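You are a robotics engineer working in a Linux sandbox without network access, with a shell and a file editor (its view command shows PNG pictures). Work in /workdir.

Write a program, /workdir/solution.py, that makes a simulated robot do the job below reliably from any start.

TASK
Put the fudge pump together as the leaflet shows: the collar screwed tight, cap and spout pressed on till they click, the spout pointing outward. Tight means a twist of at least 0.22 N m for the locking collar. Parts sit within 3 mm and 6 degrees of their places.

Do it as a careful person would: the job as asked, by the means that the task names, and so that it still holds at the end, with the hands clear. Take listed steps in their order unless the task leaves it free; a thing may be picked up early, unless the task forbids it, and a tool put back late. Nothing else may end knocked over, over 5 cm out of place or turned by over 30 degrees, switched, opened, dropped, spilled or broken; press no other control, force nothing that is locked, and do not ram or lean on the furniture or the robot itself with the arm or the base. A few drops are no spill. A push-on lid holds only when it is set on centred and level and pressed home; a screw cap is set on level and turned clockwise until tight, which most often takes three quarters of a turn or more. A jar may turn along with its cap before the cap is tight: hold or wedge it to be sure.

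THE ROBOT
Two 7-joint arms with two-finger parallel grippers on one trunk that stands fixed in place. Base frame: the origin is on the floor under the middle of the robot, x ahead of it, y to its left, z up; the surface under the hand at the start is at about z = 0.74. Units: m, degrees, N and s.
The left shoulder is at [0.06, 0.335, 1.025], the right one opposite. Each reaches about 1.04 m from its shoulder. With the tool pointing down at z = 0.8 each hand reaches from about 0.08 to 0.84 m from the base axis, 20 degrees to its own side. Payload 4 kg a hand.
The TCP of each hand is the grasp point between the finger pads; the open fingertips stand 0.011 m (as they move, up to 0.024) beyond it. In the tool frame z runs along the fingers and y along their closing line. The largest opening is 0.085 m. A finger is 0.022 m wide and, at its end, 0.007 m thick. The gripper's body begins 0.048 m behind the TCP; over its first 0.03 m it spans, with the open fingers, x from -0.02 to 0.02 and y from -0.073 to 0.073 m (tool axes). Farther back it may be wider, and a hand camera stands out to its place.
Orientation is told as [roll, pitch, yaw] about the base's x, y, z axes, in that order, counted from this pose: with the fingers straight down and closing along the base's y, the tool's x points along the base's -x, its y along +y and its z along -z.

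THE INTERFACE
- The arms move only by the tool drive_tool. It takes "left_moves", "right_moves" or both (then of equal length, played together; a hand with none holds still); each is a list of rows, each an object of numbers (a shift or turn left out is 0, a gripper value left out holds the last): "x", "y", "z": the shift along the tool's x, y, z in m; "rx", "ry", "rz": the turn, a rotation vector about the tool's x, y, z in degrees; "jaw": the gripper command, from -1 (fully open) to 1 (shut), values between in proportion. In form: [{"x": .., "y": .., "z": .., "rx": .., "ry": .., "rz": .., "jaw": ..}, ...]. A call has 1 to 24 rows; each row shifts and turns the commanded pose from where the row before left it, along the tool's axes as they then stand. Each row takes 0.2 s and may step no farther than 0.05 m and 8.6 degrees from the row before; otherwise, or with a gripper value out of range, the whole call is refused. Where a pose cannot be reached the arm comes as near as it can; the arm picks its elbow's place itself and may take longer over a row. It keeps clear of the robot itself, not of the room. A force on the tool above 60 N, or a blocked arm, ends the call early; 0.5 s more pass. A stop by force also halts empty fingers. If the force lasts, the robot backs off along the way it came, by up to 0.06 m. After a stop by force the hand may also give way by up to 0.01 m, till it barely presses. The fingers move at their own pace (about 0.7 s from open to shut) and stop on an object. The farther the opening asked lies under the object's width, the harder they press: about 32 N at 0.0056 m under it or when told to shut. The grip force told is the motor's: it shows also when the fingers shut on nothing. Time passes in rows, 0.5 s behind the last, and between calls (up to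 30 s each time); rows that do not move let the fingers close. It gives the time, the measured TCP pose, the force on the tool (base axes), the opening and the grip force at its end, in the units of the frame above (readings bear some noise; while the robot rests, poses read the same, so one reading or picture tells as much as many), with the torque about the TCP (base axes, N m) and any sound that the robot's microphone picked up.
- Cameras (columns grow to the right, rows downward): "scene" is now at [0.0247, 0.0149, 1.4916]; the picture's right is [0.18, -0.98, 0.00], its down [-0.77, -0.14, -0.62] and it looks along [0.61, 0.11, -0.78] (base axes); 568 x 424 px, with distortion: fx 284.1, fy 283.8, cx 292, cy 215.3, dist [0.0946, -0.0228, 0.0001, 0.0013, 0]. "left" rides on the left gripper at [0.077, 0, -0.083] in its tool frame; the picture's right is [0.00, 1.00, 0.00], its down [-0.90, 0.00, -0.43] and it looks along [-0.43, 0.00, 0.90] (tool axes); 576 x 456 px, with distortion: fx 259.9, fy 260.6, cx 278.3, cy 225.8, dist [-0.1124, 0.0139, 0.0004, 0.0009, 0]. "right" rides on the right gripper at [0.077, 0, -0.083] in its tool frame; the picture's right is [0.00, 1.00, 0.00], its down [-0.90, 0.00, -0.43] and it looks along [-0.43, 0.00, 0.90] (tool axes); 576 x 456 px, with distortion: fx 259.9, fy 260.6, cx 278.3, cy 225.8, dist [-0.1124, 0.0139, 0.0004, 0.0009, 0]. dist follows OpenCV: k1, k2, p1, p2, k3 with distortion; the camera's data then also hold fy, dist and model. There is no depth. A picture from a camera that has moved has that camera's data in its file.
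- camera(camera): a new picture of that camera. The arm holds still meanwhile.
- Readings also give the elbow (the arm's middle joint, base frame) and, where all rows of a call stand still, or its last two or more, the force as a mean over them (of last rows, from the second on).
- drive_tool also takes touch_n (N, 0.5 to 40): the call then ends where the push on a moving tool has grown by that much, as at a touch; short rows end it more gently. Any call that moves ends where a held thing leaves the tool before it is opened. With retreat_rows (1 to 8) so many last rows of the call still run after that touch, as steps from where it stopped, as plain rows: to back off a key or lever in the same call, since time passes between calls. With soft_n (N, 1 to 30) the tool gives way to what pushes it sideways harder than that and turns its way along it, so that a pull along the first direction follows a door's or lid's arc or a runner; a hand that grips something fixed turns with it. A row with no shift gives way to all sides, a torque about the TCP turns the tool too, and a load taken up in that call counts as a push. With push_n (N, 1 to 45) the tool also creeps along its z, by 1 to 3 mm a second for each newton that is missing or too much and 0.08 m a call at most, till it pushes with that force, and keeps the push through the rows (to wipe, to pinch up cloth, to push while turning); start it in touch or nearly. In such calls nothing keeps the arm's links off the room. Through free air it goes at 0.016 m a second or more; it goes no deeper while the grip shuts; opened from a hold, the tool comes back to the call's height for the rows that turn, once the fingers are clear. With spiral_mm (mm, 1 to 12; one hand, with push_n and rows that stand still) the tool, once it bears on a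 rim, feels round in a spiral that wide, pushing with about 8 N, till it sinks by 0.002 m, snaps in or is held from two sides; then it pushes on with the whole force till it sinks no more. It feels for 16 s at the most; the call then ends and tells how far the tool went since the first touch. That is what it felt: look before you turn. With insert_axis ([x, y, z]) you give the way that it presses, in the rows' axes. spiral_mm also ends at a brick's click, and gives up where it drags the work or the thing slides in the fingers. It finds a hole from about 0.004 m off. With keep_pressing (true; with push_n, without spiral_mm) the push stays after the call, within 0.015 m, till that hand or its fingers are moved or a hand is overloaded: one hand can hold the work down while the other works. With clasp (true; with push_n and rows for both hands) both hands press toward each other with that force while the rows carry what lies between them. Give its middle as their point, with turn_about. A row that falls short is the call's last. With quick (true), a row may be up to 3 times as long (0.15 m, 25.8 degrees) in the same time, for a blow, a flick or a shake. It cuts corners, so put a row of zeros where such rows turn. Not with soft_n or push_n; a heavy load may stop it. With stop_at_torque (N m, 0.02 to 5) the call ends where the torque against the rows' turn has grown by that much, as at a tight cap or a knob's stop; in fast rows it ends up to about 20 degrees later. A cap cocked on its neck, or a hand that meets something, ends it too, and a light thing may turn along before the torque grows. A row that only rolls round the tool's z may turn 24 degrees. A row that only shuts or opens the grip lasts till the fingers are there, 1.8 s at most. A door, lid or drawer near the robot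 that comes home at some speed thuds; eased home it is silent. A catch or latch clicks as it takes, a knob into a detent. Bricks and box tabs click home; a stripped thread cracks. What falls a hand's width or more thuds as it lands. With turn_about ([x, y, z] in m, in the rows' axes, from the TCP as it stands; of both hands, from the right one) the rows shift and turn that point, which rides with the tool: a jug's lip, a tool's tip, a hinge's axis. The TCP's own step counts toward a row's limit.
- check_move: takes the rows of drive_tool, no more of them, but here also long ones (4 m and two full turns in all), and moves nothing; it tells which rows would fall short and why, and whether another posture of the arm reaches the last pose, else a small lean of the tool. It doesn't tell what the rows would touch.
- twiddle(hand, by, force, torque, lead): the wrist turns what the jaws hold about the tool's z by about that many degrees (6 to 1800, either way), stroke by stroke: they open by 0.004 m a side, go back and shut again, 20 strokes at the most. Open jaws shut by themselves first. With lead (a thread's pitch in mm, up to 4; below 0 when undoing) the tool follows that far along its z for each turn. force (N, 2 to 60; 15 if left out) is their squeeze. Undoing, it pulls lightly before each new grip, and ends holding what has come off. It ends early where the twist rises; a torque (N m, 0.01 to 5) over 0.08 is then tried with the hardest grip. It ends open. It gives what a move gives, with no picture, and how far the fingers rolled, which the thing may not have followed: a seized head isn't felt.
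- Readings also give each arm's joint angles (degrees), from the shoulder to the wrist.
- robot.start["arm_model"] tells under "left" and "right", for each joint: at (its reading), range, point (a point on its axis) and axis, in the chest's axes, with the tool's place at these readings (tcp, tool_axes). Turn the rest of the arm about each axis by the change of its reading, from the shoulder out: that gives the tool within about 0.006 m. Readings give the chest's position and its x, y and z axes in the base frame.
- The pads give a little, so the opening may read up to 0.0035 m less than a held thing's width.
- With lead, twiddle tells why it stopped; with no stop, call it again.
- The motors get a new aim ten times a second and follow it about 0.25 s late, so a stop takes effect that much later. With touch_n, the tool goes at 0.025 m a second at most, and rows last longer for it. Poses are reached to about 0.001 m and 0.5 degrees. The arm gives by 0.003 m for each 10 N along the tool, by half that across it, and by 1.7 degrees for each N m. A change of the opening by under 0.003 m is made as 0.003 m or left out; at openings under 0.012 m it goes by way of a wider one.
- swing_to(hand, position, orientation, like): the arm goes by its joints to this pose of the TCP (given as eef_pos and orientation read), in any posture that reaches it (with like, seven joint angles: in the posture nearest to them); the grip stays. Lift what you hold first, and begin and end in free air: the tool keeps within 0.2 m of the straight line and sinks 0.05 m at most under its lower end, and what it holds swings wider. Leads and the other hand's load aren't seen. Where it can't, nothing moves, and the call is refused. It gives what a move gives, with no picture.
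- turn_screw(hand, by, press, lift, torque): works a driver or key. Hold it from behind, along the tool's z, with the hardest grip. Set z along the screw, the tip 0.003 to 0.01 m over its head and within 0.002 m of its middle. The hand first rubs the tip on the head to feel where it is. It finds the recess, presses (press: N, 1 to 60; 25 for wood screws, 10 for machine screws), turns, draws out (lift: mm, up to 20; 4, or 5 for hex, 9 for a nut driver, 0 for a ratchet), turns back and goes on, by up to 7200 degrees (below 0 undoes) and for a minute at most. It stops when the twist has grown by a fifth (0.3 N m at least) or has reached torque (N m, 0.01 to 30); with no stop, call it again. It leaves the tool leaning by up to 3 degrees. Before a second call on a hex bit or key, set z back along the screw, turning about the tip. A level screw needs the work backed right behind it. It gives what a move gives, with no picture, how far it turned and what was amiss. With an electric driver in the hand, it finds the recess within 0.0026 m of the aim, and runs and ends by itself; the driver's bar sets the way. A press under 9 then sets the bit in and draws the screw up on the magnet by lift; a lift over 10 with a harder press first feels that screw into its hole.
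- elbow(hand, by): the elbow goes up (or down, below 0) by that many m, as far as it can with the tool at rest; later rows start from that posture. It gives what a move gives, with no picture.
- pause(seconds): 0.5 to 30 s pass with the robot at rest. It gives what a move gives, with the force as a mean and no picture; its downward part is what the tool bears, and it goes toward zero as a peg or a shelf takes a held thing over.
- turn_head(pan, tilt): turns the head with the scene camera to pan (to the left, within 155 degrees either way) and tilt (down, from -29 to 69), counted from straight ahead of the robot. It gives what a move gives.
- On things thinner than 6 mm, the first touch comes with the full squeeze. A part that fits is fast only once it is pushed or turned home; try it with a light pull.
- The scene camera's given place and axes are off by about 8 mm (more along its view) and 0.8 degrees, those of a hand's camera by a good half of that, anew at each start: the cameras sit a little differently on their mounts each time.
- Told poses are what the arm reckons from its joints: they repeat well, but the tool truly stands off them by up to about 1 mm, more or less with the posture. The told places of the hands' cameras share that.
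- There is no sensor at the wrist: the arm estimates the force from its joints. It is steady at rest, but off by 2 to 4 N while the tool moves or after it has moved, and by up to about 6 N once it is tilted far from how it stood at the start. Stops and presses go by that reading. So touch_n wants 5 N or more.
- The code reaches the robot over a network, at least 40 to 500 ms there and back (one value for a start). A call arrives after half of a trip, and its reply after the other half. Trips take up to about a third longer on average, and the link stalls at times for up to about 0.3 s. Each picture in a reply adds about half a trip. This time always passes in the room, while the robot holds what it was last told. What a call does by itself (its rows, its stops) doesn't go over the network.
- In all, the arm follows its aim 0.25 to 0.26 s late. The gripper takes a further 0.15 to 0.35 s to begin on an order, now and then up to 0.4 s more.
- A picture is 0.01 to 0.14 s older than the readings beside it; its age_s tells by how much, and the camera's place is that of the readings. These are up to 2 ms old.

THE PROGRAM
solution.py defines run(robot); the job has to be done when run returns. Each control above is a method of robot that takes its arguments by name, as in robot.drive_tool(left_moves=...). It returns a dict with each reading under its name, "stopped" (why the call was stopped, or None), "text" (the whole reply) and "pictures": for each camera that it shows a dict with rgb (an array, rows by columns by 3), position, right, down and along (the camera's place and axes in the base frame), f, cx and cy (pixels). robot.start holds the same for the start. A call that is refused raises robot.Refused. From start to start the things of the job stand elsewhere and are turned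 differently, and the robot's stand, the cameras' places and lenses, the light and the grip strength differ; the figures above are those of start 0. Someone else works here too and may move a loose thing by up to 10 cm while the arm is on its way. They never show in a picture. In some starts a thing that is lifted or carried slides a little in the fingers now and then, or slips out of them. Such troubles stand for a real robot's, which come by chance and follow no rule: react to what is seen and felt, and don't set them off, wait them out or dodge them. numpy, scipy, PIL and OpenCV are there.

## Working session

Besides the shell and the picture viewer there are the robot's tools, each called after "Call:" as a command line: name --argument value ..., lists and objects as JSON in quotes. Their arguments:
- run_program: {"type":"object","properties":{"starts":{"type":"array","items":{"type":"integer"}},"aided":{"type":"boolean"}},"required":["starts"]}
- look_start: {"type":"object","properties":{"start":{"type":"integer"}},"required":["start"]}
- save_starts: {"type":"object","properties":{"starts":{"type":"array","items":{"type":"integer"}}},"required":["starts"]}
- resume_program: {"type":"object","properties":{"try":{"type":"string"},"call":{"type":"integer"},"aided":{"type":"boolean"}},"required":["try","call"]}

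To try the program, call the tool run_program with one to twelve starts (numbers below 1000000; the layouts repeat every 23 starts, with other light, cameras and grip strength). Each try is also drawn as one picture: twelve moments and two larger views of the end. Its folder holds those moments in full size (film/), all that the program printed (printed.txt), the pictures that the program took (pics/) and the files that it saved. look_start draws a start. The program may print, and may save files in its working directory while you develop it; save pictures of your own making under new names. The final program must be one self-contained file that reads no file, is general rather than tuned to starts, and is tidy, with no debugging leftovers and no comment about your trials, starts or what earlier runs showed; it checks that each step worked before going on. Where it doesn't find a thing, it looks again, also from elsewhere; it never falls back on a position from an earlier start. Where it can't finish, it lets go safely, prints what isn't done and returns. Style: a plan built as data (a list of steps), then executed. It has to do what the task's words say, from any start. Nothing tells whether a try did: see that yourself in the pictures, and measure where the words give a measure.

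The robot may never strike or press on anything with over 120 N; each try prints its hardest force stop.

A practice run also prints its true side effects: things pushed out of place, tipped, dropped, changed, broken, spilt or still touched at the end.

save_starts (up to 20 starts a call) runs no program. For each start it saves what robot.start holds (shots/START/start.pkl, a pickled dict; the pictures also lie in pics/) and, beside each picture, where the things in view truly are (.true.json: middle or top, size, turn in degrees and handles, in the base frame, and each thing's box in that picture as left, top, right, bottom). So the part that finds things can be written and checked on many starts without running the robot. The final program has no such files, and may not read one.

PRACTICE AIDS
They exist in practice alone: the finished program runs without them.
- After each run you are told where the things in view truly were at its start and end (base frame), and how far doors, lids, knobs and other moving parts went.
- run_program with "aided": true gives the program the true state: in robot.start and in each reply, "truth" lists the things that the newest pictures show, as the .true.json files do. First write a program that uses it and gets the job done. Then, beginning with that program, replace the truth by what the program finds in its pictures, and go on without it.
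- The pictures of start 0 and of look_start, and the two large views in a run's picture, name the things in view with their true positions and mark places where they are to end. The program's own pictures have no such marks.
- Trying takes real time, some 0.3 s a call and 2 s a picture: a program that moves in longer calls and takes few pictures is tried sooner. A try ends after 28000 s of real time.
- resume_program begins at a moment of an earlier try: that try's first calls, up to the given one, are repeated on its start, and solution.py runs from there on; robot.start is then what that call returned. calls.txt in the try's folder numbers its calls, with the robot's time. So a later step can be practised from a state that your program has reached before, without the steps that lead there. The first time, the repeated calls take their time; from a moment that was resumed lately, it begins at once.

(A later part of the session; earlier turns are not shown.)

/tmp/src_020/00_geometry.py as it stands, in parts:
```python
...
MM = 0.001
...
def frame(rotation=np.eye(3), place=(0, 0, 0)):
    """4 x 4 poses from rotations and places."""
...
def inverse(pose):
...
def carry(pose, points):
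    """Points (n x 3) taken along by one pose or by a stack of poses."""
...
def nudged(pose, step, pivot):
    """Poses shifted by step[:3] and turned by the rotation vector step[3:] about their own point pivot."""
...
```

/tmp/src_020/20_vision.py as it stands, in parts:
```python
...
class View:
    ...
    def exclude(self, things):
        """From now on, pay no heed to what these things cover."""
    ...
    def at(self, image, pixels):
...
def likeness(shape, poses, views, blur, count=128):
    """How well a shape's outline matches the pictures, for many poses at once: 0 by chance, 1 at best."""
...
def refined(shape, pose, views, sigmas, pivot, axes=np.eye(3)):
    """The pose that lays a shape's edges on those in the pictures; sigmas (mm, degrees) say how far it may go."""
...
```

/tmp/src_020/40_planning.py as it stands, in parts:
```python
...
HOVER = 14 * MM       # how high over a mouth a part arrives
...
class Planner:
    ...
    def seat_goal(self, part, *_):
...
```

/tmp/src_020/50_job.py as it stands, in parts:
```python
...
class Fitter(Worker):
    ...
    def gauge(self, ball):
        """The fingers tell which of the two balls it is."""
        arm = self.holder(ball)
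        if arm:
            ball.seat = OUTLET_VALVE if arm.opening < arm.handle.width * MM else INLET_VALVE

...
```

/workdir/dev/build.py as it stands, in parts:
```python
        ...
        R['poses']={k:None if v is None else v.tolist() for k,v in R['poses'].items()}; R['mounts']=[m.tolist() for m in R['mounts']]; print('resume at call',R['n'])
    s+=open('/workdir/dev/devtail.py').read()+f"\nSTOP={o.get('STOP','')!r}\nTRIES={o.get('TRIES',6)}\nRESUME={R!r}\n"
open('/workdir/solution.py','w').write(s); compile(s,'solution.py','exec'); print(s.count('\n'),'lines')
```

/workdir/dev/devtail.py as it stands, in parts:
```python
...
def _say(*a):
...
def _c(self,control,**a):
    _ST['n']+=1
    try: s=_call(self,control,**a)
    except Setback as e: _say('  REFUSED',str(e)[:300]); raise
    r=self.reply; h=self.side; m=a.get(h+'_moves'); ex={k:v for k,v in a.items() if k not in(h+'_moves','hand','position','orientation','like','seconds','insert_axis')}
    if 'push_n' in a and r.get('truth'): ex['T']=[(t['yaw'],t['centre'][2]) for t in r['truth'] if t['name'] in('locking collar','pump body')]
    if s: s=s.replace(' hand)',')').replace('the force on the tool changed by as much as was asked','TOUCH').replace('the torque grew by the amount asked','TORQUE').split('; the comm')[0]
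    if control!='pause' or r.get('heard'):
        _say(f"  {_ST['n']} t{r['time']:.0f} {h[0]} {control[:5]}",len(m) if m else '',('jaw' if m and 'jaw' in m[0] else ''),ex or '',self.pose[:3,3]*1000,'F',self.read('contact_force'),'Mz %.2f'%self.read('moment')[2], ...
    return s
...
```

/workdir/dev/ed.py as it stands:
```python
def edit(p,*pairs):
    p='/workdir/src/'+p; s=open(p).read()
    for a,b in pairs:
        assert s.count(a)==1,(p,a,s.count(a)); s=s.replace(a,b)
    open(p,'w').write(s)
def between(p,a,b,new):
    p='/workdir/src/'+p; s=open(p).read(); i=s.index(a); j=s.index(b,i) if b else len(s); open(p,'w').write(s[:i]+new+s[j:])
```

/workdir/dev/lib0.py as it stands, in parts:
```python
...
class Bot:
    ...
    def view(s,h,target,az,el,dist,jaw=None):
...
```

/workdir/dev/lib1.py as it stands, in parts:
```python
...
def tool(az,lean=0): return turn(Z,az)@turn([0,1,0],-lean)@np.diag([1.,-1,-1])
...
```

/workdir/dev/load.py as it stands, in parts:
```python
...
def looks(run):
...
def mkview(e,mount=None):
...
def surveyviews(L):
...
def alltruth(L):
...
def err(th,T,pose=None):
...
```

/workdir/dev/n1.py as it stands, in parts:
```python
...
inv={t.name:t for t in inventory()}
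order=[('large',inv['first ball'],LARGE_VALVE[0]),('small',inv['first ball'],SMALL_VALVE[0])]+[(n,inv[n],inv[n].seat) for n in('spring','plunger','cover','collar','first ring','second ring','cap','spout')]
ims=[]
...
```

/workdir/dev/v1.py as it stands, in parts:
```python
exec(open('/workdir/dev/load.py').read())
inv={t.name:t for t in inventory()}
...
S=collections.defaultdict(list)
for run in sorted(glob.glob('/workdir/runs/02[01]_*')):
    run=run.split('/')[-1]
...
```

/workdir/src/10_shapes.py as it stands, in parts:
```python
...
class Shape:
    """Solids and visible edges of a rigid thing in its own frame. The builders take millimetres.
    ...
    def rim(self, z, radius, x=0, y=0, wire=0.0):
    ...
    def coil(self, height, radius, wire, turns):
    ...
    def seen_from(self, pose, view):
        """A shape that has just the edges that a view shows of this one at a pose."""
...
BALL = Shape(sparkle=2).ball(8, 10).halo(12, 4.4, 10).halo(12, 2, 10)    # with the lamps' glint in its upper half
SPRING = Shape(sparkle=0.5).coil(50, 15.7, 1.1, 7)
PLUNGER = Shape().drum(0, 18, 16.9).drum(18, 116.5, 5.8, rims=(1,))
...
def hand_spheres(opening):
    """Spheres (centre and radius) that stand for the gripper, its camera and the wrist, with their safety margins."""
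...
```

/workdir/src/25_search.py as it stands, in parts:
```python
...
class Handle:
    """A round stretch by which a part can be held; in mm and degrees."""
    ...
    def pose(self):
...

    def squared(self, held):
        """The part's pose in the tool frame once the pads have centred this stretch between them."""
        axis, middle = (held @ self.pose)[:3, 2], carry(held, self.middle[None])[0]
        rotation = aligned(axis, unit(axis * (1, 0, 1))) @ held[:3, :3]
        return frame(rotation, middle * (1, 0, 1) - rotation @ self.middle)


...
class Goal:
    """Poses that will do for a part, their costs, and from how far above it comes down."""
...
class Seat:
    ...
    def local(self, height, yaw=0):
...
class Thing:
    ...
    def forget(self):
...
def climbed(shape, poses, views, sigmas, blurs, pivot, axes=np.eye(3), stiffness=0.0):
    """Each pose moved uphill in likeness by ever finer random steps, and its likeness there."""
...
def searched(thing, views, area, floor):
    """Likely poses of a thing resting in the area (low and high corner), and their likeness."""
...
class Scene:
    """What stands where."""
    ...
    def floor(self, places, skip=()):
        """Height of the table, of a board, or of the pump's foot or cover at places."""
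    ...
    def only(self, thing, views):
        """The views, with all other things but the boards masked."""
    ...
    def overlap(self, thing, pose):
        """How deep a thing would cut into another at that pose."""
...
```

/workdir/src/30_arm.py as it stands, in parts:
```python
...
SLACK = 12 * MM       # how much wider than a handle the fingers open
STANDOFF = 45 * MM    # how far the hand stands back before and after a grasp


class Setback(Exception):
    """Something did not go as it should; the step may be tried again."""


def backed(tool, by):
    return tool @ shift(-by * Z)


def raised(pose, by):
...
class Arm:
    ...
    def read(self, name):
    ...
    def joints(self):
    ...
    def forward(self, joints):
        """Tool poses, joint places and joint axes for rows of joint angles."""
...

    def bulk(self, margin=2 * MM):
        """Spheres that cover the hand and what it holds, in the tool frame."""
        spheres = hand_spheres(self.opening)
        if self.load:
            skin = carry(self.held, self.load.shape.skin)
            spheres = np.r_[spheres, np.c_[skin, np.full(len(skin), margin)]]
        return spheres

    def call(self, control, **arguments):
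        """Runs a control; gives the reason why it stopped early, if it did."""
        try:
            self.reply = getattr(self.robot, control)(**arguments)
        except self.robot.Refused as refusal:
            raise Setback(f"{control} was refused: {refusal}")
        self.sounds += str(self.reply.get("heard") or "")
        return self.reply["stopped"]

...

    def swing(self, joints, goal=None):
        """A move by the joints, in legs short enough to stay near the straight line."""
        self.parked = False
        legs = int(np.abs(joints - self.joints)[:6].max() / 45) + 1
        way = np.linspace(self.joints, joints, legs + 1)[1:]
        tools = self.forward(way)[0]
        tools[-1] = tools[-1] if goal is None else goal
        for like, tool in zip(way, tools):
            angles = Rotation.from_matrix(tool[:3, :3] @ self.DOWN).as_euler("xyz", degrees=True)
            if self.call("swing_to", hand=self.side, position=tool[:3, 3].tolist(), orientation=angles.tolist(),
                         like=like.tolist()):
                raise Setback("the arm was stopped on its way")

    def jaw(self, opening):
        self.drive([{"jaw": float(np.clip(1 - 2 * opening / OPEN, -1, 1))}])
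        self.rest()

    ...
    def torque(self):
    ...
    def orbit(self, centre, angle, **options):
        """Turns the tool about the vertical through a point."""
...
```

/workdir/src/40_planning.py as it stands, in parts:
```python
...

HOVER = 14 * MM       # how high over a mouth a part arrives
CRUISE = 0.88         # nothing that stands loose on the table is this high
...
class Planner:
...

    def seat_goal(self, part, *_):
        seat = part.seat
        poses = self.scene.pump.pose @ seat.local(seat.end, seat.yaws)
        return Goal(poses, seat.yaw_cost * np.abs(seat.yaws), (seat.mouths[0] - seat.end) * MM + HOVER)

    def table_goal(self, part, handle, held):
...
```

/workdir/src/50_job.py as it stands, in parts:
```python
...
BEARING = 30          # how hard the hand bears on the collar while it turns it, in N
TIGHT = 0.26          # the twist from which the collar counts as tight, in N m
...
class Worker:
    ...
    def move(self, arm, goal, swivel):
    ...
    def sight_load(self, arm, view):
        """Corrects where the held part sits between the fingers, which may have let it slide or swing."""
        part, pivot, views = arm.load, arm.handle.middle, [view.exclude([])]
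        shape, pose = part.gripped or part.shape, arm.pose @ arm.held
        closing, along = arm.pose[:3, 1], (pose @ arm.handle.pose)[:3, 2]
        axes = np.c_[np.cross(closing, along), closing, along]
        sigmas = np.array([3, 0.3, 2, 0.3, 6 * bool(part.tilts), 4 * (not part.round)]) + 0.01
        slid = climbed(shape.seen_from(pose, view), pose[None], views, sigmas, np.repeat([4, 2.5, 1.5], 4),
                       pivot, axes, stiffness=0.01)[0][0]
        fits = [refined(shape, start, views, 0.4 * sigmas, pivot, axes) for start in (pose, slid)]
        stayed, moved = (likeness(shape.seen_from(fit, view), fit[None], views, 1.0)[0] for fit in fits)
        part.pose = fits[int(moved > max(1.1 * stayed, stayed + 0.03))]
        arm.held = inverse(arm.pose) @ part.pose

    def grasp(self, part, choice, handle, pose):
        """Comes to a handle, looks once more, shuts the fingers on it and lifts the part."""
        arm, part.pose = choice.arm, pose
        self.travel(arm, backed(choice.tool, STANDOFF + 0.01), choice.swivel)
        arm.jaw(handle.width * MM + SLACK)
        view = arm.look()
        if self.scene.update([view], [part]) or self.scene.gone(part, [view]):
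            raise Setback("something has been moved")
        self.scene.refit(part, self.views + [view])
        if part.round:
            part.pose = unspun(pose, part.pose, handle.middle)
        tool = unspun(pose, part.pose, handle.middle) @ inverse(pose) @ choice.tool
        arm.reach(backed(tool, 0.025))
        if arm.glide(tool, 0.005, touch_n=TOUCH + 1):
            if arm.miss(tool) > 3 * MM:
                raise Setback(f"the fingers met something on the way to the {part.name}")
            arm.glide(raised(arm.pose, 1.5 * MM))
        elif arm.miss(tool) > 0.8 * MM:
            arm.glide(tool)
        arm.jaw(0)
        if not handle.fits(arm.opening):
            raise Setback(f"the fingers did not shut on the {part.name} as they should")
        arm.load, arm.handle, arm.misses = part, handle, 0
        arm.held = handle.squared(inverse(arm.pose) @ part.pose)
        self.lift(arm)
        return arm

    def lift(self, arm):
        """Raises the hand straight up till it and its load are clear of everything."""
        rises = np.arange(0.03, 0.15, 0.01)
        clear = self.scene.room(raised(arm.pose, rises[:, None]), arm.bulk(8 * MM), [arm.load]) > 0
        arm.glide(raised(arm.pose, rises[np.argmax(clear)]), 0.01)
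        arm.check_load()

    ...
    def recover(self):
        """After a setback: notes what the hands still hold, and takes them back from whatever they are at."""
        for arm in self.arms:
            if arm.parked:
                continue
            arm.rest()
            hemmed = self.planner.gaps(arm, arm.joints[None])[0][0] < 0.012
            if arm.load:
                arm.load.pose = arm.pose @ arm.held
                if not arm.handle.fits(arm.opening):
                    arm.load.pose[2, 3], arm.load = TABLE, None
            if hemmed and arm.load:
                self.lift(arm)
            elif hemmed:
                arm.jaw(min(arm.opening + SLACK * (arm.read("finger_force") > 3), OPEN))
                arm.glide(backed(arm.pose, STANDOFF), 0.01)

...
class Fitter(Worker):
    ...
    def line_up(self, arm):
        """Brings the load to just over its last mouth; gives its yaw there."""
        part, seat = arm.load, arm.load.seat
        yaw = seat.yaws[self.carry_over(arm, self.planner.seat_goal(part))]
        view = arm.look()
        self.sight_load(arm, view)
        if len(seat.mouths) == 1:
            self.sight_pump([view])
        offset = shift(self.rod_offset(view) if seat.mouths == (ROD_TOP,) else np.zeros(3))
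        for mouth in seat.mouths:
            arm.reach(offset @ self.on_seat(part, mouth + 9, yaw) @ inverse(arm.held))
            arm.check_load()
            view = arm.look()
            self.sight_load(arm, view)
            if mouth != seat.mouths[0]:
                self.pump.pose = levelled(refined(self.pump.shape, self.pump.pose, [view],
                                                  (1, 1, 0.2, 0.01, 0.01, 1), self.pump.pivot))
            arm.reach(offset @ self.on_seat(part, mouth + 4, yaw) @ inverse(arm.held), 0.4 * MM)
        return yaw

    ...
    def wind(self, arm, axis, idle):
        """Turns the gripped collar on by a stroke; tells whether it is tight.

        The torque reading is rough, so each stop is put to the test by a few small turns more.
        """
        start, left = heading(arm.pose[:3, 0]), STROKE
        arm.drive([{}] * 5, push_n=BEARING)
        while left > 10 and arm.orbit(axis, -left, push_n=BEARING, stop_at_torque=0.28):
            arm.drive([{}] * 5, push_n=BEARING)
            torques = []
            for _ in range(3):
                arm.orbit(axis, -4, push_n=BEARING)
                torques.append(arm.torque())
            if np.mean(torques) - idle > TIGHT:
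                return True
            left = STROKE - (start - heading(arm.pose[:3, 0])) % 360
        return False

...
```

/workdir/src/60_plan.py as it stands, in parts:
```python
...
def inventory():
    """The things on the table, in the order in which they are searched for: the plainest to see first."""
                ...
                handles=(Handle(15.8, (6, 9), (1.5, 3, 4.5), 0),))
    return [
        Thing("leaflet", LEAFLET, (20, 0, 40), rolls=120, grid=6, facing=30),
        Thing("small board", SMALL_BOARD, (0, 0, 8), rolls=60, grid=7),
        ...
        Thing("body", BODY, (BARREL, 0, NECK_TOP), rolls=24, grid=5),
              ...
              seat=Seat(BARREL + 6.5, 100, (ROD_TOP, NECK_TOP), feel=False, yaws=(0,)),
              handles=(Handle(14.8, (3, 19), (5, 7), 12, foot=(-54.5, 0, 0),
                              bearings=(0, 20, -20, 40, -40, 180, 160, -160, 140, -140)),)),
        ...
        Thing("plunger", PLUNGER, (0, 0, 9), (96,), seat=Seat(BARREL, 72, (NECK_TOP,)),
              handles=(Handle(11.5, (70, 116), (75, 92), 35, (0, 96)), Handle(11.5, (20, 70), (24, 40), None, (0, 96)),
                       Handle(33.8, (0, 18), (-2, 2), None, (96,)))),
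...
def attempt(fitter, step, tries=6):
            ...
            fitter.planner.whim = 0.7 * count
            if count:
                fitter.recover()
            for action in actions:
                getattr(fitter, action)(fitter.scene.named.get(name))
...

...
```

```bash
cd /workdir && python - <<'E'
exec(open('dev/ed.py').read())
edit('10_shapes.py',
("SPRING = Shape(sparkle=0.5).coil(50, 15.7, 1.1, 7)","SPRING = Shape(sparkle=0.5).coil(50, 15.7, 1.1, 7).rim(1.1, 15.7, wire=1.8).rim(48.9, 15.7, wire=1.8)"))
E
cat > dev/h3.py <<'E'
exec(open('/workdir/dev/load.py').read())
inv={t.name:t for t in inventory()}
def est(part,handle,tool,pose,view,shape,roll):
    pivot,views=handle.middle,[view.exclude([])]
    closing, along = tool[:3, 1], (pose @ handle.pose)[:3, 2]
    axes = np.c_[np.cross(closing, along), closing, along]
    sigmas = np.array([3, 0.3, 2, 0.3+roll*(not part.round), 6 * bool(part.tilts), 4 * (not part.round)]) + 0.01
    swings=np.array([0,14,-14,28,-28])
    starts=nudged(pose,np.outer(np.radians(swings),np.r_[0,0,0,closing]),pivot)
    slid = climbed(shape.seen_from(pose, view), starts, views, sigmas, np.repeat([4, 2.5, 1.5], 4), pivot, axes, stiffness=0.01)[0]
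    fits = [refined(shape, start, views, 0.4 * sigmas, pivot, axes) for start in (pose, *slid)]
    return fits,[likeness(shape.seen_from(fit, view), fit[None], views, 1.0)[0] for fit in fits]
names=sys.argv[1].split(','); roll=float(sys.argv[2])
for run in sorted(glob.glob('/workdir/runs/02[01]_*')):
    run=run.split('/')[-1]
    for e in looks(run):
        if not e['load'] or not any(n in e['load'] for n in names): continue
        part=inv[e['load']]; v=mkview(e); T=e['truth']
        handle=min(part.handles,key=lambda h:abs(h.width*MM-e['w'])); pose=e['tool']@e['held']
        fits,lk=est(part,handle,e['tool'],pose,v,part.shape,roll); es=[err(part,T,f) for f in fits]
        if es[0] is None: continue
        f=lambda x:f'{np.linalg.norm(x[:3]):4.1f},{min(abs(x[3]-x[4]),abs(180-x[3]-x[4])):2.0f}'+(f',{x[5]:2.0f}' if not part.round else '')
        h=e['held']
        print(f'{run[9:]} {e["n"]} {part.name[:6]} a{np.degrees(np.arctan2(h[0,2],-h[2,2])):.0f}',' | '.join(f'{l:.2f} {f(x)}' for l,x in zip(lk[:4],es)),'|',np.round(lk[4:],2))
E
python dev/h3.py cover,plunger 0
```

```text
1 295 plunge a35 0.40  1.0, 0 | 0.41  1.0, 0 | 0.41  1.0, 0 | 0.41  1.2, 0 | [0.27 0.03]
1 303 plunge a35 0.43  0.4, 0 | 0.42  0.8, 1 | 0.21  8.1,19 | 0.43  0.6, 0 | [0.23 0.06]
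1 369 cover a12 0.24  9.1, 6, 1 | 0.59  0.9, 0,-0 | 0.17 19.5, 5, 3 | 0.59  0.9, 0,-0 | [0.17 0.59]
1 377 cover a19 0.59  0.7, 0, 0 | 0.59  0.7, 0, 0 | 0.20 14.9,13, 1 | 0.59  0.6, 0, 0 | [0.17 0.17]
1 391 cover a19 0.62  0.8, 0, 0 | 0.62  0.8, 0, 0 | 0.62  0.7, 0, 0 | 0.63  0.9, 0, 0 | [0.15 0.63]
10 271 plunge a75 0.24  0.8, 1 | 0.26  1.0, 0 | 0.24  2.7, 2 | 0.26  1.1, 0 | [0.24 0.08]
10 275 plunge a76 0.22  0.5, 1 | 0.23  2.6, 1 | 0.23  2.5, 2 | 0.24  1.0, 0 | [-0.06  0.05]
10 340 cover a12 0.51  0.3, 0,-0 | 0.51  0.3, 0,-0 | 0.51  0.3, 0,-0 | 0.50  0.4, 0,-0 | [0.16 0.09]
10 344 cover a12 0.52  0.3, 0, 0 | 0.53  0.4, 0, 0 | 0.52  0.2, 0, 0 | 0.53  0.7, 1, 0 | [0.13 0.18]
10 356 cover a12 0.58  0.3, 0,-0 | 0.58  0.3, 0,-0 | 0.58  0.3, 0, 0 | 0.58  0.4, 0,-0 | [0.23 0.22]
19 285 plunge a35 0.32  0.4, 0 | 0.25  0.9, 1 | 0.25  0.8, 1 | 0.25  0.8, 1 | [0.3  0.01]
19 295 plunge a35 0.34  0.6, 1 | 0.36  0.8, 1 | 0.31 10.5,11 | 0.37  6.3,17 | [0.22 0.08]
19 412 cover a12 0.28  7.1, 7, 1 | 0.54  0.7, 0,-0 | 0.35  3.7, 5, 0 | 0.54  0.8, 0,-0 | [0.1  0.53]
19 420 cover a19 0.51  0.7, 1, 0 | 0.51  0.8, 0, 0 | 0.51  0.8, 1, 0 | 0.51  0.9, 0, 0 | [0.09 0.16]
19 436 cover a19 0.61  1.0, 0,-0 | 0.61  1.0, 0,-0 | 0.61  1.0, 0,-1 | 0.61  1.1, 0,-1 | [0.15 0.35]
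23 304 plunge a35 0.27  0.3, 0 | 0.28  1.1, 1 | 0.28  1.1, 1 | 0.13  9.9,10 | [ 0.31 -0.04]
23 308 plunge a35 0.33  0.4, 1 | 0.45  4.2, 4 | 0.45  4.2, 4 | 0.37  5.7,15 | [0.24 0.1 ]
23 332 plunge a30 0.07  4.2, 3 | 0.36  1.7, 1 | 0.03 13.7, 7 | 0.07  6.4,14 | [0.36 0.  ]
23 342 plunge a33 0.28  2.1, 1 | 0.44  4.8, 3 | 0.27  7.1,11 | 0.20  5.8,13 | [0.22 0.12]
23 364 plunge a29 0.08  3.8, 3 | 0.35  3.2, 1 | 0.07  9.5, 5 | 0.10  7.4,17 | [0.01 0.09]
23 413 plunge a35 0.13  1.1, 0 | 0.28  2.9, 2 | 0.28  4.0, 3 | 0.07  6.5,17 | [0.26 0.04]
23 419 plunge a33 0.35  1.7, 0 | 0.38  2.0, 0 | 0.38  2.0, 0 | 0.10  5.2,15 | [0.17 0.08]
23 489 cover a0 0.49  1.6, 1, 1 | 0.49  1.7, 0, 1 | 0.49  1.5, 1, 1 | 0.49  1.9, 0, 1 | [0.1  0.17]
23 495 cover a0 0.44  0.9, 0, 0 | 0.44  0.8, 0, 0 | 0.43  0.7, 0, 0 | 0.42  2.0, 0, 0 | [0.13 0.15]
23 507 cover a-0 0.47  1.5, 0, 0 | 0.47  1.5, 0, 0 | 0.47  1.4, 0, 0 | 0.47  1.6, 0, 0 | [0.17 0.24]
27 286 plunge a35 0.30  0.9, 0 | 0.31  1.4, 0 | 0.30  1.1, 0 | 0.13  9.4, 9 | [ 0.3  -0.03]
27 292 plunge a35 0.35  1.3, 1 | 0.45  3.2, 4 | 0.45  3.2, 4 | 0.33  6.7,16 | [0.18 0.06]
27 316 plunge a30 -0.05  2.5, 4 | 0.27  1.1, 0 | -0.01 10.1, 4 | 0.26  7.4, 7 | [0.31 0.02]
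27 320 plunge a35 0.25  0.9, 0 | 0.39  3.2, 5 | 0.39  3.3, 5 | 0.06  5.0,14 | [0.2  0.09]
27 344 plunge a30 0.11  3.0, 3 | 0.31  1.5, 0 | 0.01 13.0,12 | 0.23  8.7, 9 | [0.01 0.02]
27 395 plunge a35 0.29  0.5, 0 | 0.30  0.6, 0 | 0.30  0.6, 0 | 0.28  7.6,14 | [0.34 0.02]
27 399 plunge a35 0.28  0.6, 0 | 0.30  1.1, 1 | 0.28  8.8,10 | 0.04  5.6,16 | [0.15 0.08]
27 469 cover a12 0.52  1.9, 1, 0 | 0.53  1.8, 1, 0 | 0.52  1.7, 1, 0 | 0.52  2.6, 0, 0 | [0.13 0.09]
27 475 cover a12 0.53  1.4, 0, 0 | 0.54  1.5, 1, 0 | 0.53  1.3, 0, 1 | 0.54  1.6, 1, 1 | [0.11 0.18]
27 481 cover a12 0.56  2.0, 0, 1 | 0.56  2.0, 0, 1 | 0.56  1.8, 0, 1 | 0.56  2.1, 1, 1 | [0.16 0.16]
30 326 plunge a75 0.29  0.6, 1 | 0.31  0.7, 1 | 0.28  6.8, 8 | 0.31  0.8, 1 | [0.18 0.13]
30 330 plunge a75 0.28  0.7, 1 | 0.29  2.3, 1 | 0.28  0.9, 1 | 0.29  2.2, 1 | [0.18 0.08]
30 399 cover a35 0.60  0.3, 1, 1 | 0.60  0.4, 1, 1 | 0.59  0.3, 1, 1 | 0.60  0.4, 1, 1 | [0.12 0.17]
30 405 cover a36 0.56  0.7, 1, 0 | 0.56  0.7, 1, 0 | 0.56  0.6, 0, 0 | 0.56  0.8, 1, 0 | [0.07 0.14]
30 421 cover a37 0.53  0.9, 0, 1 | 0.53  0.9, 0, 1 | 0.53  0.9, 1, 1 | 0.53  0.9, 0, 1 | [0.13 0.26]
35 391 plunge a105 0.26  0.9, 0 | 0.27  4.9, 6 | 0.27  5.0, 5 | 0.22  8.6,15 | [0.25 0.17]
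35 443 plunge a90 0.26  1.8, 1 | 0.29  4.6, 4 | 0.27  7.7, 9 | 0.23  4.6,10 | [0.15 0.18]
35 451 plunge a89 0.26  1.8, 1 | 0.27  3.9, 1 | 0.26  7.0, 5 | 0.22  5.3,10 | [0.14 0.17]
35 522 cover a12 0.36  3.7, 3, 1 | 0.57  0.7, 0, 0 | 0.39  3.6, 5, 1 | 0.57  0.6, 1, 0 | [0.12 0.56]
35 526 cover a18 0.56  0.8, 1, 0 | 0.56  0.8, 1, 0 | 0.55  1.0, 0, 0 | 0.56  0.7, 1, 0 | [0.1  0.16]
35 534 cover a19 0.64  0.3, 1,-0 | 0.64  0.4, 1,-0 | 0.64  0.4, 1,-0 | 0.64  0.2, 1,-0 | [0.13 0.64]
39 285 plunge a35 0.26  1.7, 1 | 0.27  2.4, 1 | 0.28  3.4, 3 | 0.12  7.3,17 | [ 0.29 -0.02]
39 289 plunge a34 0.31  0.5, 1 | 0.47  5.2, 4 | 0.47  5.1, 4 | 0.34  5.3,13 | [0.21 0.06]
39 307 plunge a29 0.17  7.4, 6 | 0.22  8.0, 6 | 0.22  8.1, 5 | 0.28  2.7, 1 | [0.29 0.05]
39 317 plunge a28 0.52  8.7, 7 | 0.52  8.8, 7 | 0.53  8.8, 7 | 0.52  8.7, 7 | [0.48 0.15]
39 333 plunge a27 0.07  8.8, 7 | 0.19  2.9, 1 | 0.08 14.2, 1 | 0.02  4.8,13 | [0.02 0.02]
42 308 plunge a35 0.29  0.4, 0 | 0.30  0.7, 0 | 0.30  0.8, 0 | 0.15 11.4,11 | [0.34 0.01]
42 314 plunge a35 0.35  0.5, 0 | 0.48  4.3, 5 | 0.48  4.3, 5 | 0.40  6.5,14 | [0.26 0.08]
42 332 plunge a30 0.16  2.9, 3 | 0.36  1.3, 0 | 0.19 10.6, 6 | 0.10  8.1,17 | [0.25 0.1 ]
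42 336 plunge a33 0.42  1.0, 0 | 0.51  4.5, 5 | 0.51  4.5, 5 | 0.13  8.3,18 | [0.12 0.11]
42 359 plunge a28 0.07  5.9, 7 | 0.28  2.7, 0 | 0.08 11.0, 2 | 0.19 10.0, 9 | [0.03 0.05]
44 279 plunge a35 0.38  0.6, 0 | 0.39  0.7, 0 | 0.39  0.7, 0 | 0.39  1.1, 0 | [0.32 0.07]
44 289 plunge a35 0.38  0.2, 0 | 0.33  0.6, 1 | 0.33 10.5,11 | 0.34  2.3, 3 | [0.25 0.11]
44 350 cover a12 0.30 15.6,16, 0 | 0.29 14.3,15, 1 | 0.38  0.6, 1, 0 | 0.27 19.6,14, 1 | [0.38 0.23]
44 356 cover a11 0.27 15.1,15, 0 | 0.27 13.6,14, 1 | 0.38  0.6, 0, 0 | 0.26 19.5,13, 0 | [0.34 0.22]
44 374 cover a11 0.33  8.1, 8, 1 | 0.34  6.7, 7, 1 | 0.30  1.0, 0, 0 | 0.30 14.8, 2, 0 | [0.22 0.21]
45 289 plunge a35 0.35  0.5, 0 | 0.35  0.7, 0 | 0.35  1.1, 0 | 0.35  0.9, 0 | [0.29 0.07]
45 293 plunge a35 0.42  0.6, 0 | 0.42  0.7, 0 | 0.42  0.6, 0 | 0.42  0.6, 0 | [0.25 0.02]
45 412 cover a12 0.13 17.9,18,-0 | 0.58  0.7, 0,-0 | 0.17 25.7,12,-1 | 0.57  1.3, 1,-1 | [0.11 0.57]
45 418 cover a31 0.56  0.8, 0, 0 | 0.56  0.8, 0, 0 | 0.56  0.9, 0, 0 | 0.56  0.9, 0, 0 | [0.17 0.12]
45 430 cover a33 0.09 44.1,45, 3 | 0.13 46.2,43, 3 | 0.10 25.5,27, 5 | 0.10 53.4,35, 4 | [0.35 0.1 ]
```

```bash
cd /workdir && python dev/h3.py spout 0 | cut -c1-60 > /tmp/a; python dev/h3.py spout 5 | cut -c14-80 > /tmp/b; paste /tmp/a /tmp/b;  python dev/h3.py spring 0
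```

```text
23 1072 spout a82 0.43  1.4, 5,-3 | 0.44  0.9, 4,-3 | 0.44  	 a82 0.43  1.5, 5,-3 | 0.44  0.8, 4,-3 | 0.44  0.8, 5,-4 | 0.38  4.
23 1078 spout a83 0.44  0.7, 3,-3 | 0.46  0.6, 2,-1 | 0.44  	 a83 0.43  0.8, 4,-2 | 0.46  0.6, 2,-1 | 0.43  0.4, 4,-4 | 0.46  0.
27 1093 spout a82 0.43  1.2, 3,-4 | 0.44  1.3, 3,-3 | 0.44  	 a82 0.44  1.2, 2,-3 | 0.44  1.3, 2,-3 | 0.43  1.3, 2,-4 | 0.41  2.
27 1097 spout a82 0.42  1.1, 3,-3 | 0.44  1.2, 1,-1 | 0.42  	 a82 0.41  1.0, 2,-3 | 0.45  1.1, 1,-1 | 0.40  1.0, 2,-4 | 0.45  1.
30 972 spout a82 0.05 14.4,18, 2 | 0.48  1.7, 4, 1 | 0.11 11	a82 0.03 14.7,17, 2 | 0.47  1.5, 4, 0 | 0.17  9.8,14, 1 | 0.48  1.4
30 978 spout a97 0.48  1.3, 4, 1 | 0.48  1.4, 4, 1 | 0.48  1	a97 0.49  1.4, 4, 1 | 0.49  1.2, 3, 1 | 0.48  1.0, 4,-3 | 0.48  1.2
35 1107 spout a82 0.41  0.9, 4,-4 | 0.42  1.0, 3,-2 | 0.41  	 a82 0.41  0.8, 3,-3 | 0.42  0.9, 3,-2 | 0.35  1.8, 2,-2 | 0.42  0.
35 1111 spout a82 0.39  1.1, 3,-2 | 0.41  1.2, 2,-0 | 0.39  	 a82 0.39  1.1, 3,-2 | 0.41  1.0, 2,-1 | 0.39  0.9, 2,-3 | 0.37  4.
44 949 spout a105 0.52  0.8, 4, 0 | 0.53  1.0, 3,-0 | 0.52  	a105 0.48  0.1, 5, 0 | 0.53  1.1, 3,-0 | 0.52  1.3, 5, 0 | 0.52  0.
44 1007 spout a82 0.47  0.8, 1, 0 | 0.48  0.7, 2, 1 | 0.48  	 a82 0.48  0.7, 2, 0 | 0.49  0.7, 1, 1 | 0.48  0.7, 1,-0 | 0.49  0.
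44 1013 spout a81 0.48  0.7, 3,-0 | 0.49  0.7, 1, 1 | 0.48  	 a81 0.48  0.7, 3,-0 | 0.49  0.7, 1, 1 | 0.48  0.5, 2,-0 | 0.49  0.
45 360 spout a75 0.50  0.9, 1, 0 | 0.51  1.0, 0, 0 | 0.51  0	a75 0.50  0.7, 1,-0 | 0.53  0.9, 1,-0 | 0.42  1.8, 6,-0 | 0.52  1.0
1 236 spring a35 0.34  2.3, 0 | 0.38  1.5, 0 | 0.37  3.3, 3 | 0.31  2.0,10 | [0.19 0.31]
1 240 spring a34 0.32  0.9, 0 | 0.35  2.3, 8 | 0.33  3.9, 7 | 0.34  3.2,10 | [0.29 0.34]
10 206 spring a35 0.36  0.5, 1 | 0.37  2.6, 3 | 0.39  2.1, 5 | 0.33  3.7,12 | [0.39 0.33]
10 212 spring a32 0.41  1.6, 2 | 0.43  2.5, 2 | 0.41  2.0, 2 | 0.42  2.5, 2 | [0.4  0.32]
19 213 spring a35 0.34  0.8, 0 | 0.37  0.4, 3 | 0.35  1.0, 7 | 0.29  3.6, 8 | [0.35 0.29]
19 223 spring a36 0.37  0.6, 1 | 0.39  1.5, 1 | 0.37  0.1, 7 | 0.38  1.0, 0 | [0.37 0.29]
23 231 spring a35 0.26  3.9,12 | 0.41  1.9, 2 | 0.41  2.0, 2 | 0.41  1.6, 2 | [0.23 0.41]
23 241 spring a45 0.37  2.5, 0 | 0.40  2.6, 1 | 0.40  2.5, 1 | 0.37  2.0, 2 | [0.25 0.34]
27 212 spring a45 0.41  1.2, 0 | 0.40  1.9, 0 | 0.41  1.5, 1 | 0.40  1.7, 1 | [0.28 0.4 ]
27 220 spring a45 0.41  1.8, 1 | 0.42  1.7, 0 | 0.39  2.7, 4 | 0.40  1.7, 1 | [0.36 0.29]
30 210 spring a35 0.38  0.6, 1 | 0.37  1.7, 0 | 0.37  1.4, 5 | 0.37  3.7,13 | [0.24 0.37]
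30 220 spring a37 0.36  2.0, 1 | 0.43  2.4, 2 | 0.43  2.5, 2 | 0.36  3.7,10 | [0.34 0.36]
35 220 spring a35 0.34  1.2, 1 | 0.34  1.2, 1 | 0.35  1.0, 5 | 0.34  1.0, 0 | [0.34 0.18]
35 226 spring a33 0.33  1.6, 1 | 0.33  0.7, 4 | 0.32  2.5, 0 | 0.32  0.9, 6 | [0.23 0.32]
35 240 spring a32 0.29  3.4,14 | 0.44  0.8, 3 | 0.24  3.8, 9 | 0.45  0.4, 2 | [0.24 0.44]
35 244 spring a40 0.37  1.2, 6 | 0.37  2.3, 3 | 0.31  3.6, 2 | 0.38  2.3, 2 | [0.31 0.36]
35 266 spring a45 0.33  2.8, 1 | 0.37  1.5, 1 | 0.27  5.9,14 | 0.37  1.7, 1 | [0.27 0.14]
35 316 spring a35 0.40  2.1, 1 | 0.39  0.7, 6 | 0.39  0.7, 6 | 0.36  2.1, 9 | [0.14 0.34]
35 320 spring a33 0.35  1.8, 1 | 0.34  2.1, 1 | 0.33  0.5, 5 | 0.32  3.0, 9 | [0.24 0.29]
39 219 spring a45 0.37  5.2, 2 | 0.40  4.5, 1 | 0.41  3.6, 3 | 0.40  4.9, 1 | [0.36 0.13]
39 223 spring a43 0.44  5.0, 3 | 0.45  4.5, 1 | 0.41  5.1, 8 | 0.44  4.7, 2 | [0.41 0.32]
42 232 spring a35 0.29  7.9, 9 | 0.40  5.7, 2 | 0.31  7.9, 8 | 0.41  5.1, 3 | [0.15 0.44]
42 236 spring a50 0.37  6.4, 3 | 0.38  6.6, 3 | 0.38  6.2, 4 | 0.37  6.3, 4 | [0.38 0.25]
44 217 spring a35 0.38  0.6, 2 | 0.39  2.1, 3 | 0.38  2.1, 3 | 0.38  4.4,14 | [0.38 0.38]
44 223 spring a31 0.46  1.8, 4 | 0.44  1.1, 2 | 0.45  1.2, 2 | 0.41  1.3, 2 | [0.4  0.38]
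45 215 spring a35 0.33  0.6, 0 | 0.39  3.2, 7 | 0.36  1.8, 5 | 0.38  3.1, 7 | [0.31 0.36]
45 223 spring a41 0.36  3.5, 6 | 0.36  2.2, 2 | 0.38  5.9, 3 | 0.36  3.5, 6 | [0.38 0.25]
```

```bash
cd /workdir && python - <<'E'
exec(open('dev/ed.py').read())
edit('30_arm.py',
('''STANDOFF = 45 * MM    # how far the hand stands back before and after a grasp
''','''STANDOFF = 45 * MM    # how far the hand stands back before and after a grasp
SAG = 0.3             # how far a held part may swing down between the pads, in radians
'''),
('''    """Something did not go as it should; the step may be tried again."""

''','''    """Something did not go as it should; the step may be tried again."""


class Refusal(Setback):
    """The robot would not make a move."""

'''),
('''            raise Setback(f"{control} was refused: {refusal}")''','''            raise Refusal(f"{control} was refused: {refusal}")'''),
('''    def bulk(self, margin=2 * MM):
        """Spheres that cover the hand and what it holds, in the tool frame."""
        spheres = hand_spheres(self.opening)
        if self.load:
            skin = carry(self.held, self.load.shape.skin)
            spheres = np.r_[spheres, np.c_[skin, np.full(len(skin), margin)]]
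        return spheres
''','''    def bulk(self):
        """Spheres that cover the hand and what it holds, however that may sag, in the tool frame."""
        spheres = hand_spheres(self.opening)
        if self.load:
            skin = self.load.shape.skin
            spheres = np.r_[spheres, np.c_[carry(self.held, skin), 2 * MM + SAG * self.handle.levers(skin)]]
        return spheres
'''))
between('30_arm.py','    def swing(','    def jaw(','''    def swing(self, joints, goal=None, halvings=4):
        """A move by the joints. A long one is made in halves, and so is one that the robot refuses."""
        self.parked = False
        if np.abs(joints - self.joints)[:6].max() < 45 or not halvings:
            tool = self.forward(joints[None])[0][0] if goal is None else goal
            angles = Rotation.from_matrix(tool[:3, :3] @ self.DOWN).as_euler("xyz", degrees=True)
            try:
                if self.call("swing_to", hand=self.side, position=tool[:3, 3].tolist(), orientation=angles.tolist(),
                             like=joints.tolist()):
                    raise Setback("the arm was stopped on its way")
                return
            except Refusal:
                if not halvings:
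                    raise
        self.swing((self.joints + joints) / 2, None, halvings - 1)
        self.swing(joints, goal, halvings - 1)

''')
edit('25_search.py',
('''    def squared(self, held):''','''    def levers(self, points):
        """How far points of the part lie beside this stretch."""
        return np.linalg.norm(carry(inverse(self.pose), points)[:, :2], axis=1)

    def squared(self, held):'''))
edit('40_planning.py',
('''    def seat_goal(self, part, *_):
        seat = part.seat
        poses = self.scene.pump.pose @ seat.local(seat.end, seat.yaws)
        return Goal(poses, seat.yaw_cost * np.abs(seat.yaws), (seat.mouths[0] - seat.end) * MM + HOVER)
''','''    def seat_goal(self, part, handle, _):
        seat = part.seat
        rise = (seat.mouths[0] - seat.end) * MM + HOVER + SAG * handle.levers(part.shape.skin).max()
        return Goal(self.scene.pump.pose @ seat.local(seat.end, seat.yaws), seat.yaw_cost * np.abs(seat.yaws), rise)
'''),("HOVER = 14 * MM       # how high over a mouth a part arrives","HOVER = 12 * MM       # how high over a mouth a part arrives, even if it sags"))
edit('50_job.py',
('''        slid = climbed(shape.seen_from(pose, view), pose[None], views, sigmas, np.repeat([4, 2.5, 1.5], 4),
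                       pivot, axes, stiffness=0.01)[0][0]
        fits = [refined(shape, start, views, 0.4 * sigmas, pivot, axes) for start in (pose, slid)]
        stayed, moved = (likeness(shape.seen_from(fit, view), fit[None], views, 1.0)[0] for fit in fits)
        part.pose = fits[int(moved > max(1.1 * stayed, stayed + 0.03))]
''','''        swings = np.array([0, -1, 1, -2, 2] if part.tilts else [0]) * 0.25
        swung = nudged(pose, np.outer(swings, np.r_[0, 0, 0, closing]), pivot)
        slid = climbed(shape.seen_from(pose, view), swung, views, sigmas, np.repeat([4, 2.5, 1.5], 4), pivot, axes, 0.01)
        fits = [refined(shape, start, views, 0.4 * sigmas, pivot, axes) for start in (pose, *slid[0])]
        stayed, *moved = (likeness(shape.seen_from(fit, view), fit[None], views, 1.0)[0] for fit in fits)
        part.pose = fits[np.argmax([max(1.15 * stayed, stayed + 0.04), *moved - 0.08 * np.abs(swings)])]
'''),
('''        if not handle.fits(arm.opening):
            raise Setback(f"the fingers did not shut on the {part.name} as they should")
''','''        if not handle.fits(arm.opening):
            part.forget()
            raise Setback(f"the fingers did not shut on the {part.name} as they should")
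'''),
('arm.bulk(8 * MM), [arm.load]) > 0','arm.bulk(), [arm.load]) > 4 * MM'),
('self.planner.seat_goal(part))]','self.planner.seat_goal(part, arm.handle, arm.held))]'),
('''            torques = []
            for _ in range(3):
                arm.orbit(axis, -4, push_n=BEARING)
                torques.append(arm.torque())
            if np.mean(torques) - idle > TIGHT:
''','''            torques = []
            while len(torques) < 3 and max(torques, default=0) < 2 * TIGHT:
                arm.orbit(axis, -4, push_n=BEARING)
                torques.append(arm.torque() - idle)
            if np.mean(torques) > TIGHT:
'''),
('''"""After a setback: notes what the hands still hold, and takes them back from whatever they are at."""''','''"""Notes what the hands still hold, and takes them back from whatever they are at."""'''))
edit('60_plan.py',
('''            if count:
                fitter.recover()
''','''            fitter.recover()
'''),
('Handle(14.8, (3, 19), (5, 7), 12,','Handle(14.8, (3, 19), (4.3, 7), 6,'),
('Handle(11.5, (70, 116), (75, 92), 35,','Handle(11.5, (70, 116), (75, 92), 5,'))
s=open('dev/devtail.py').read().replace("except Setback as e: _say('  REFUSED',str(e)[:300]); raise","except Setback as e: _ST['n']-=1; raise")
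open('dev/devtail.py','w').write(s)
E
sed -n 60,100p dev/p1.py; cat dev/par.sh; cat dev/s2.py; ls dev/poses | wc -l
```

```text
            for o in (off,0):
                stations = [centre @ spin(o * share) @ grips for share in (1, 0.5, 0)]
                costs = (along > 7) * 5 + np.abs(lean) / 15+sum(pl.crowding(station, .012 + SLACK, [part]) for station in stations)
                c = cheapest(pl.options(job.arms, [backed(stations[0], STANDOFF), *stations], costs))
                print(f'   turn {o:.0f} c{c.cost:.1f}',c.arm and c.arm.side,along[c.index],side[c.index],lean[c.index],end='')
            print()
        part.pose=job.on_seat(part,seat.home); deg+=views(job,part.place,[part,job.pump],1 if seat.drops else 3,seat.drops)
        if not seat.drops: job.pump.shape=job.pump.shape.plus(part.shape,seat.local(seat.home))
        job.scene.things.remove(part)
    print(f'  {time.time()-t0:.0f}s deg {deg:.0f}',rss(),flush=True)
if __name__=='__main__':
  for n in sys.argv[1:]:
    job=mk(n); print('LAYOUT',n,job.pump.pose[:2,3]); whole(job)
#!/bin/bash
# par.sh script args... : runs the script on halves of the args in two processes
export OMP_NUM_THREADS=1; s=$1; shift; A=("$@"); n=${#A[@]}; h=$(( (n+1)/2 ))
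PIC=a python $s ${A[@]:0:$h} > /tmp/par1.txt 2>&1 &
PIC=b python $s ${A[@]:$h} > /tmp/par2.txt 2>&1; wait; cat /tmp/par1.txt /tmp/par2.txt
exec(open('/workdir/dev/load.py').read())
import os
os.makedirs('/workdir/dev/poses',exist_ok=True)
for run in sys.argv[1:]:
    L=looks(run); V,M=surveyviews(L); S=Scene(inventory()); T=alltruth(L); out=[]
    for th in S.things:
        ok=S.find(th,V); e=err(th,T)
        if not ok: out.append(f'{th.name} MISSING')
        elif e is not None and (np.abs(e[:3]).max()>2 or abs(e[3]-e[4])>3 and 'ball' not in th.name): out.append(f'{th.name} {e.round(1)}')
    print(run,rss(),'; '.join(out),flush=True)
    pickle.dump(dict(poses={t.name:t.pose for t in S.things},truth=T,mounts=M),open(f'/workdir/dev/poses/{int(run.split("start")[1])%23}.pkl','wb'))
    del V,L
23
```

```bash
cd /workdir && python - <<'E'
exec(open('dev/ed.py').read())
edit('50_job.py',('''        if not handle.fits(arm.opening):
            part.forget()
''','''        if arm.opening < 4 * MM:
            part.forget()
        if not handle.fits(arm.opening):
'''))
s=open('dev/p1.py').read().replace('OUTLET_VALVE','SMALL_VALVE[0]'); open('dev/p1.py','w').write(s)
E
cat > dev/s3.py <<'E'
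exec(open('/workdir/dev/load.py').read())
name='spring'
for run in sys.argv[1:]:
    L=looks(run); V,M=surveyviews(L); S=Scene(inventory()); T=alltruth(L)
    P=pickle.load(open(f'/workdir/dev/poses/{int(run.split("start")[1])%23}.pkl','rb'))['poses']; th=S.named[name]
    for t in S.things:
        if t is th: break
        t.pose=P[t.name]
    ps,sc=searched(th,S.only(th,V),S.AREA,lambda p:S.floor(p,[th])); sc=sc-[60*max(S.overlap(th,p)-1.5*MM,0) for p in ps]
    es=np.array([err(th,T,p) for p in ps]); good=np.linalg.norm(es[:,:3],axis=1)<15
    k=sc.argmax(); print(run,f'good {sc[good].max(initial=0):.2f} bad {sc[~good].max(initial=0):.2f}',es[k].round(1)[:5],flush=True)
E
dev/par.sh dev/s3.py $(cd runs; ls -d 018_* 019_*); python dev/n1.py 021_start23 021_start30 021_start44 | grep -i "ball\|spring" | cut -c1-150
```

```text
018_start0 good 0.47 bad 0.00 [-0.1  1.   0.   0.   0. ]
018_start1 good 0.50 bad 0.00 [0.3 2.8 0.  0.  0. ]
018_start10 good 0.58 bad 0.00 [0.5 1.8 0.  0.  0. ]
018_start11 good 0.51 bad 0.25 [-0.5  0.2  0.   0.   0. ]
018_start2 good 0.46 bad 0.10 [ 0.4 -1.5  0.   0.   0. ]
018_start3 good 0.49 bad 0.13 [-0.6 -0.1  0.   0.   0. ]
018_start4 good 0.56 bad 0.41 [ 0.4 -0.9  0.8 90.  90. ]
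018_start5 good 0.54 bad 0.33 [ 0.1 -1.   0.   0.   0. ]
018_start6 good 0.44 bad 0.15 [-1.3 -0.6  0.   0.   0. ]
018_start7 good 0.49 bad 0.01 [ 0.7 -0.7  0.   0.   0. ]
018_start8 good 0.53 bad 0.00 [ 0.4 -0.4  0.   0.   0. ]
018_start9 good 0.50 bad 0.00 [ 1.1 -0.2  0.   0.   0. ]
019_start12 good 0.51 bad 0.35 [1.2 3.  0.  0.  0. ]
019_start13 good 0.56 bad 0.31 [ 0.7 -0.3  0.   0.   0. ]
019_start14 good 0.52 bad 0.00 [-0.3 -0.1  0.   0.   0. ]
019_start15 good 0.47 bad 0.12 [ 0.7 -1.1  0.   0.   0. ]
019_start16 good 0.53 bad 0.47 [ 0.  -0.8  0.8 90.  90. ]
019_start17 good 0.56 bad 0.00 [0.3 1.2 0.  0.  0. ]
019_start18 good 0.61 bad 0.33 [-0.3 -0.6  0.   0.   0. ]
019_start19 good 0.55 bad 0.00 [-0.2  0.8  0.   0.   0. ]
019_start20 good 0.57 bad 0.36 [-0.9 -0.1  0.   0.   0. ]
019_start21 good 0.41 bad 0.00 [1.3 0.9 0.  0.  0. ]
019_start22 good 0.54 bad 0.00 [0.2 1.3 0.  0.  0. ]
021_start23 first ball -> large 0.46 (0.0) | small 1.77 (0.0) | spring 0.21 (0.0)
021_start23 second ball -> large 1.67 (0.0) | small 1.68 (0.0) | spring 0.23 (0.0)
021_start23 spring -> large 1.59 (0.0) | small 1.73 (0.0) | spring 0.61 (0.0) | plunger 0.43 (10.0)
021_start30 first ball -> large 1.81 (0.0) | small 1.21 (0.0) | spring 0.24 (0.0)
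021_start30 second ball -> large 1.50 (0.0) | small 1.88 (0.0) | spring 0.25 (0.0)
021_start30 spring -> large 1.63 (0.0) | small 1.77 (0.0) | spring 0.68 (0.0) | plunger 0.50 (10.3)
021_start44 first ball -> large 1.72 (0.0) | small 1.24 (0.0) | spring 0.23 (0.0)
021_start44 second ball -> large 1.46 (0.0) | small 1.85 (0.0) | spring 0.29 (0.0)
021_start44 spring -> large 1.58 (0.0) | small 1.77 (0.0) | spring 0.72 (0.0) | plunger 0.54 (11.2)
```

```bash
cd /workdir && dev/par.sh dev/p1.py $(seq 0 22) | grep -v "turn \|deg " | cut -c1-170 | head -120
```

```text
LAYOUT 0 [0.65 0.09]
LAYOUT 1 [0.65 0.09]
LAYOUT 2 [0.65 0.04]
LAYOUT 3 [ 0.65 -0.01]
   cover VIA l c4.3 sw0 w14.8 lean -15 brg 127 tilt 15 ptilt 8 | place c0.4 sw0 brg -0 (array([0.48, 0.06, 0.74]), np.float64(0.0))
LAYOUT 4 [0.65 0.04]
LAYOUT 5 [0.65 0.09]
   cover  l c3.9 sw0 w14.8 lean -15 brg -175 tilt 19 ptilt 11 | place c0.3 sw0 brg -90 
LAYOUT 6 [0.7  0.04]
LAYOUT 7 [0.7  0.09]
   cover  l c5.1 sw0 w14.8 lean 35 brg -51 tilt 31 ptilt 9 | place c0.0 sw0 brg -50 
   spout  r c3.6 sw0 w28.8 lean 82 brg 146 tilt 35 ptilt 100 | place c0.6 sw0 brg 100 
LAYOUT 8 [ 0.65 -0.01]
   plunger  r c6.7 sw-35 w11.5 lean 90 brg 157 tilt 6 ptilt 96 | place c0.0 sw0 brg 90 
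LAYOUT 9 [0.65 0.14]
   spout  r c3.5 sw0 w28.8 lean 82 brg 55 tilt 23 ptilt 100 | place c0.9 sw0 brg 100 
LAYOUT 10 [0.65 0.09]
   plunger  r c10.5 sw0 w11.5 lean 90 brg -89 tilt 5 ptilt 95 | place c0.0 sw0 brg 92 
LAYOUT 11 [ 0.65 -0.06]
   first ball  r c4.9 sw-35 w15.8 lean -15 brg 175 tilt 15 ptilt 0 | place c0.0 sw0 brg 114 
LAYOUT 12 [ 0.65 -0.01]
   plunger  l c7.5 sw0 w11.5 lean 105 brg -1 tilt 9 ptilt 96 | place c2.5 sw0 brg 29 
LAYOUT 13 [0.65 0.04]
   cover  l c4.2 sw0 w14.8 lean 12 brg 44 tilt 6 ptilt 8 | place c0.2 sw0 brg 70 
LAYOUT 14 [0.65 0.09]
   spout  r c3.1 sw0 w28.8 lean 90 brg -22 tilt 19 ptilt 101 | place c2.9 sw0 brg 89 
LAYOUT 15 [0.7  0.04]
LAYOUT 16 [0.65 0.04]
LAYOUT 17 [0.65 0.09]
LAYOUT 18 [ 0.65 -0.06]
LAYOUT 19 [0.65 0.04]
   collar VIA r c6.5 sw0 w53.2 lean 45 brg 86 tilt 45 ptilt 0 | place c0.3 sw0 brg 120 (array([ 0.48, -0.02,  0.74]), np.float64(0.0))
LAYOUT 20 [ 0.65 -0.06]
LAYOUT 21 [0.65 0.19]
   cover  l c4.3 sw-35 w14.8 lean -15 brg -137 tilt 7 ptilt 9 | place c0.0 sw0 brg -90 
   spout VIA r c4.3 sw0 w28.8 lean 120 brg -11 tilt 10 ptilt 110 | place c0.3 sw0 brg 90 (array([0.46, 0.15, 0.76]), np.float64(100.0))
   spout  r c2.7 sw0 w11.9 lean 90 brg 90 tilt 10 ptilt 100 | place c1.9 sw0 brg 106 
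LAYOUT 22 [ 0.65 -0.01]
   spout VIA r c3.7 sw0 w28.8 lean 90 brg 135 tilt 18 ptilt 99 | place c0.3 sw0 brg 0 (array([ 0.43, -0.  ,  0.76]), np.float64(100.0))
```

```bash
cd /workdir && python dev/build.py
```

```text
1839 lines
```

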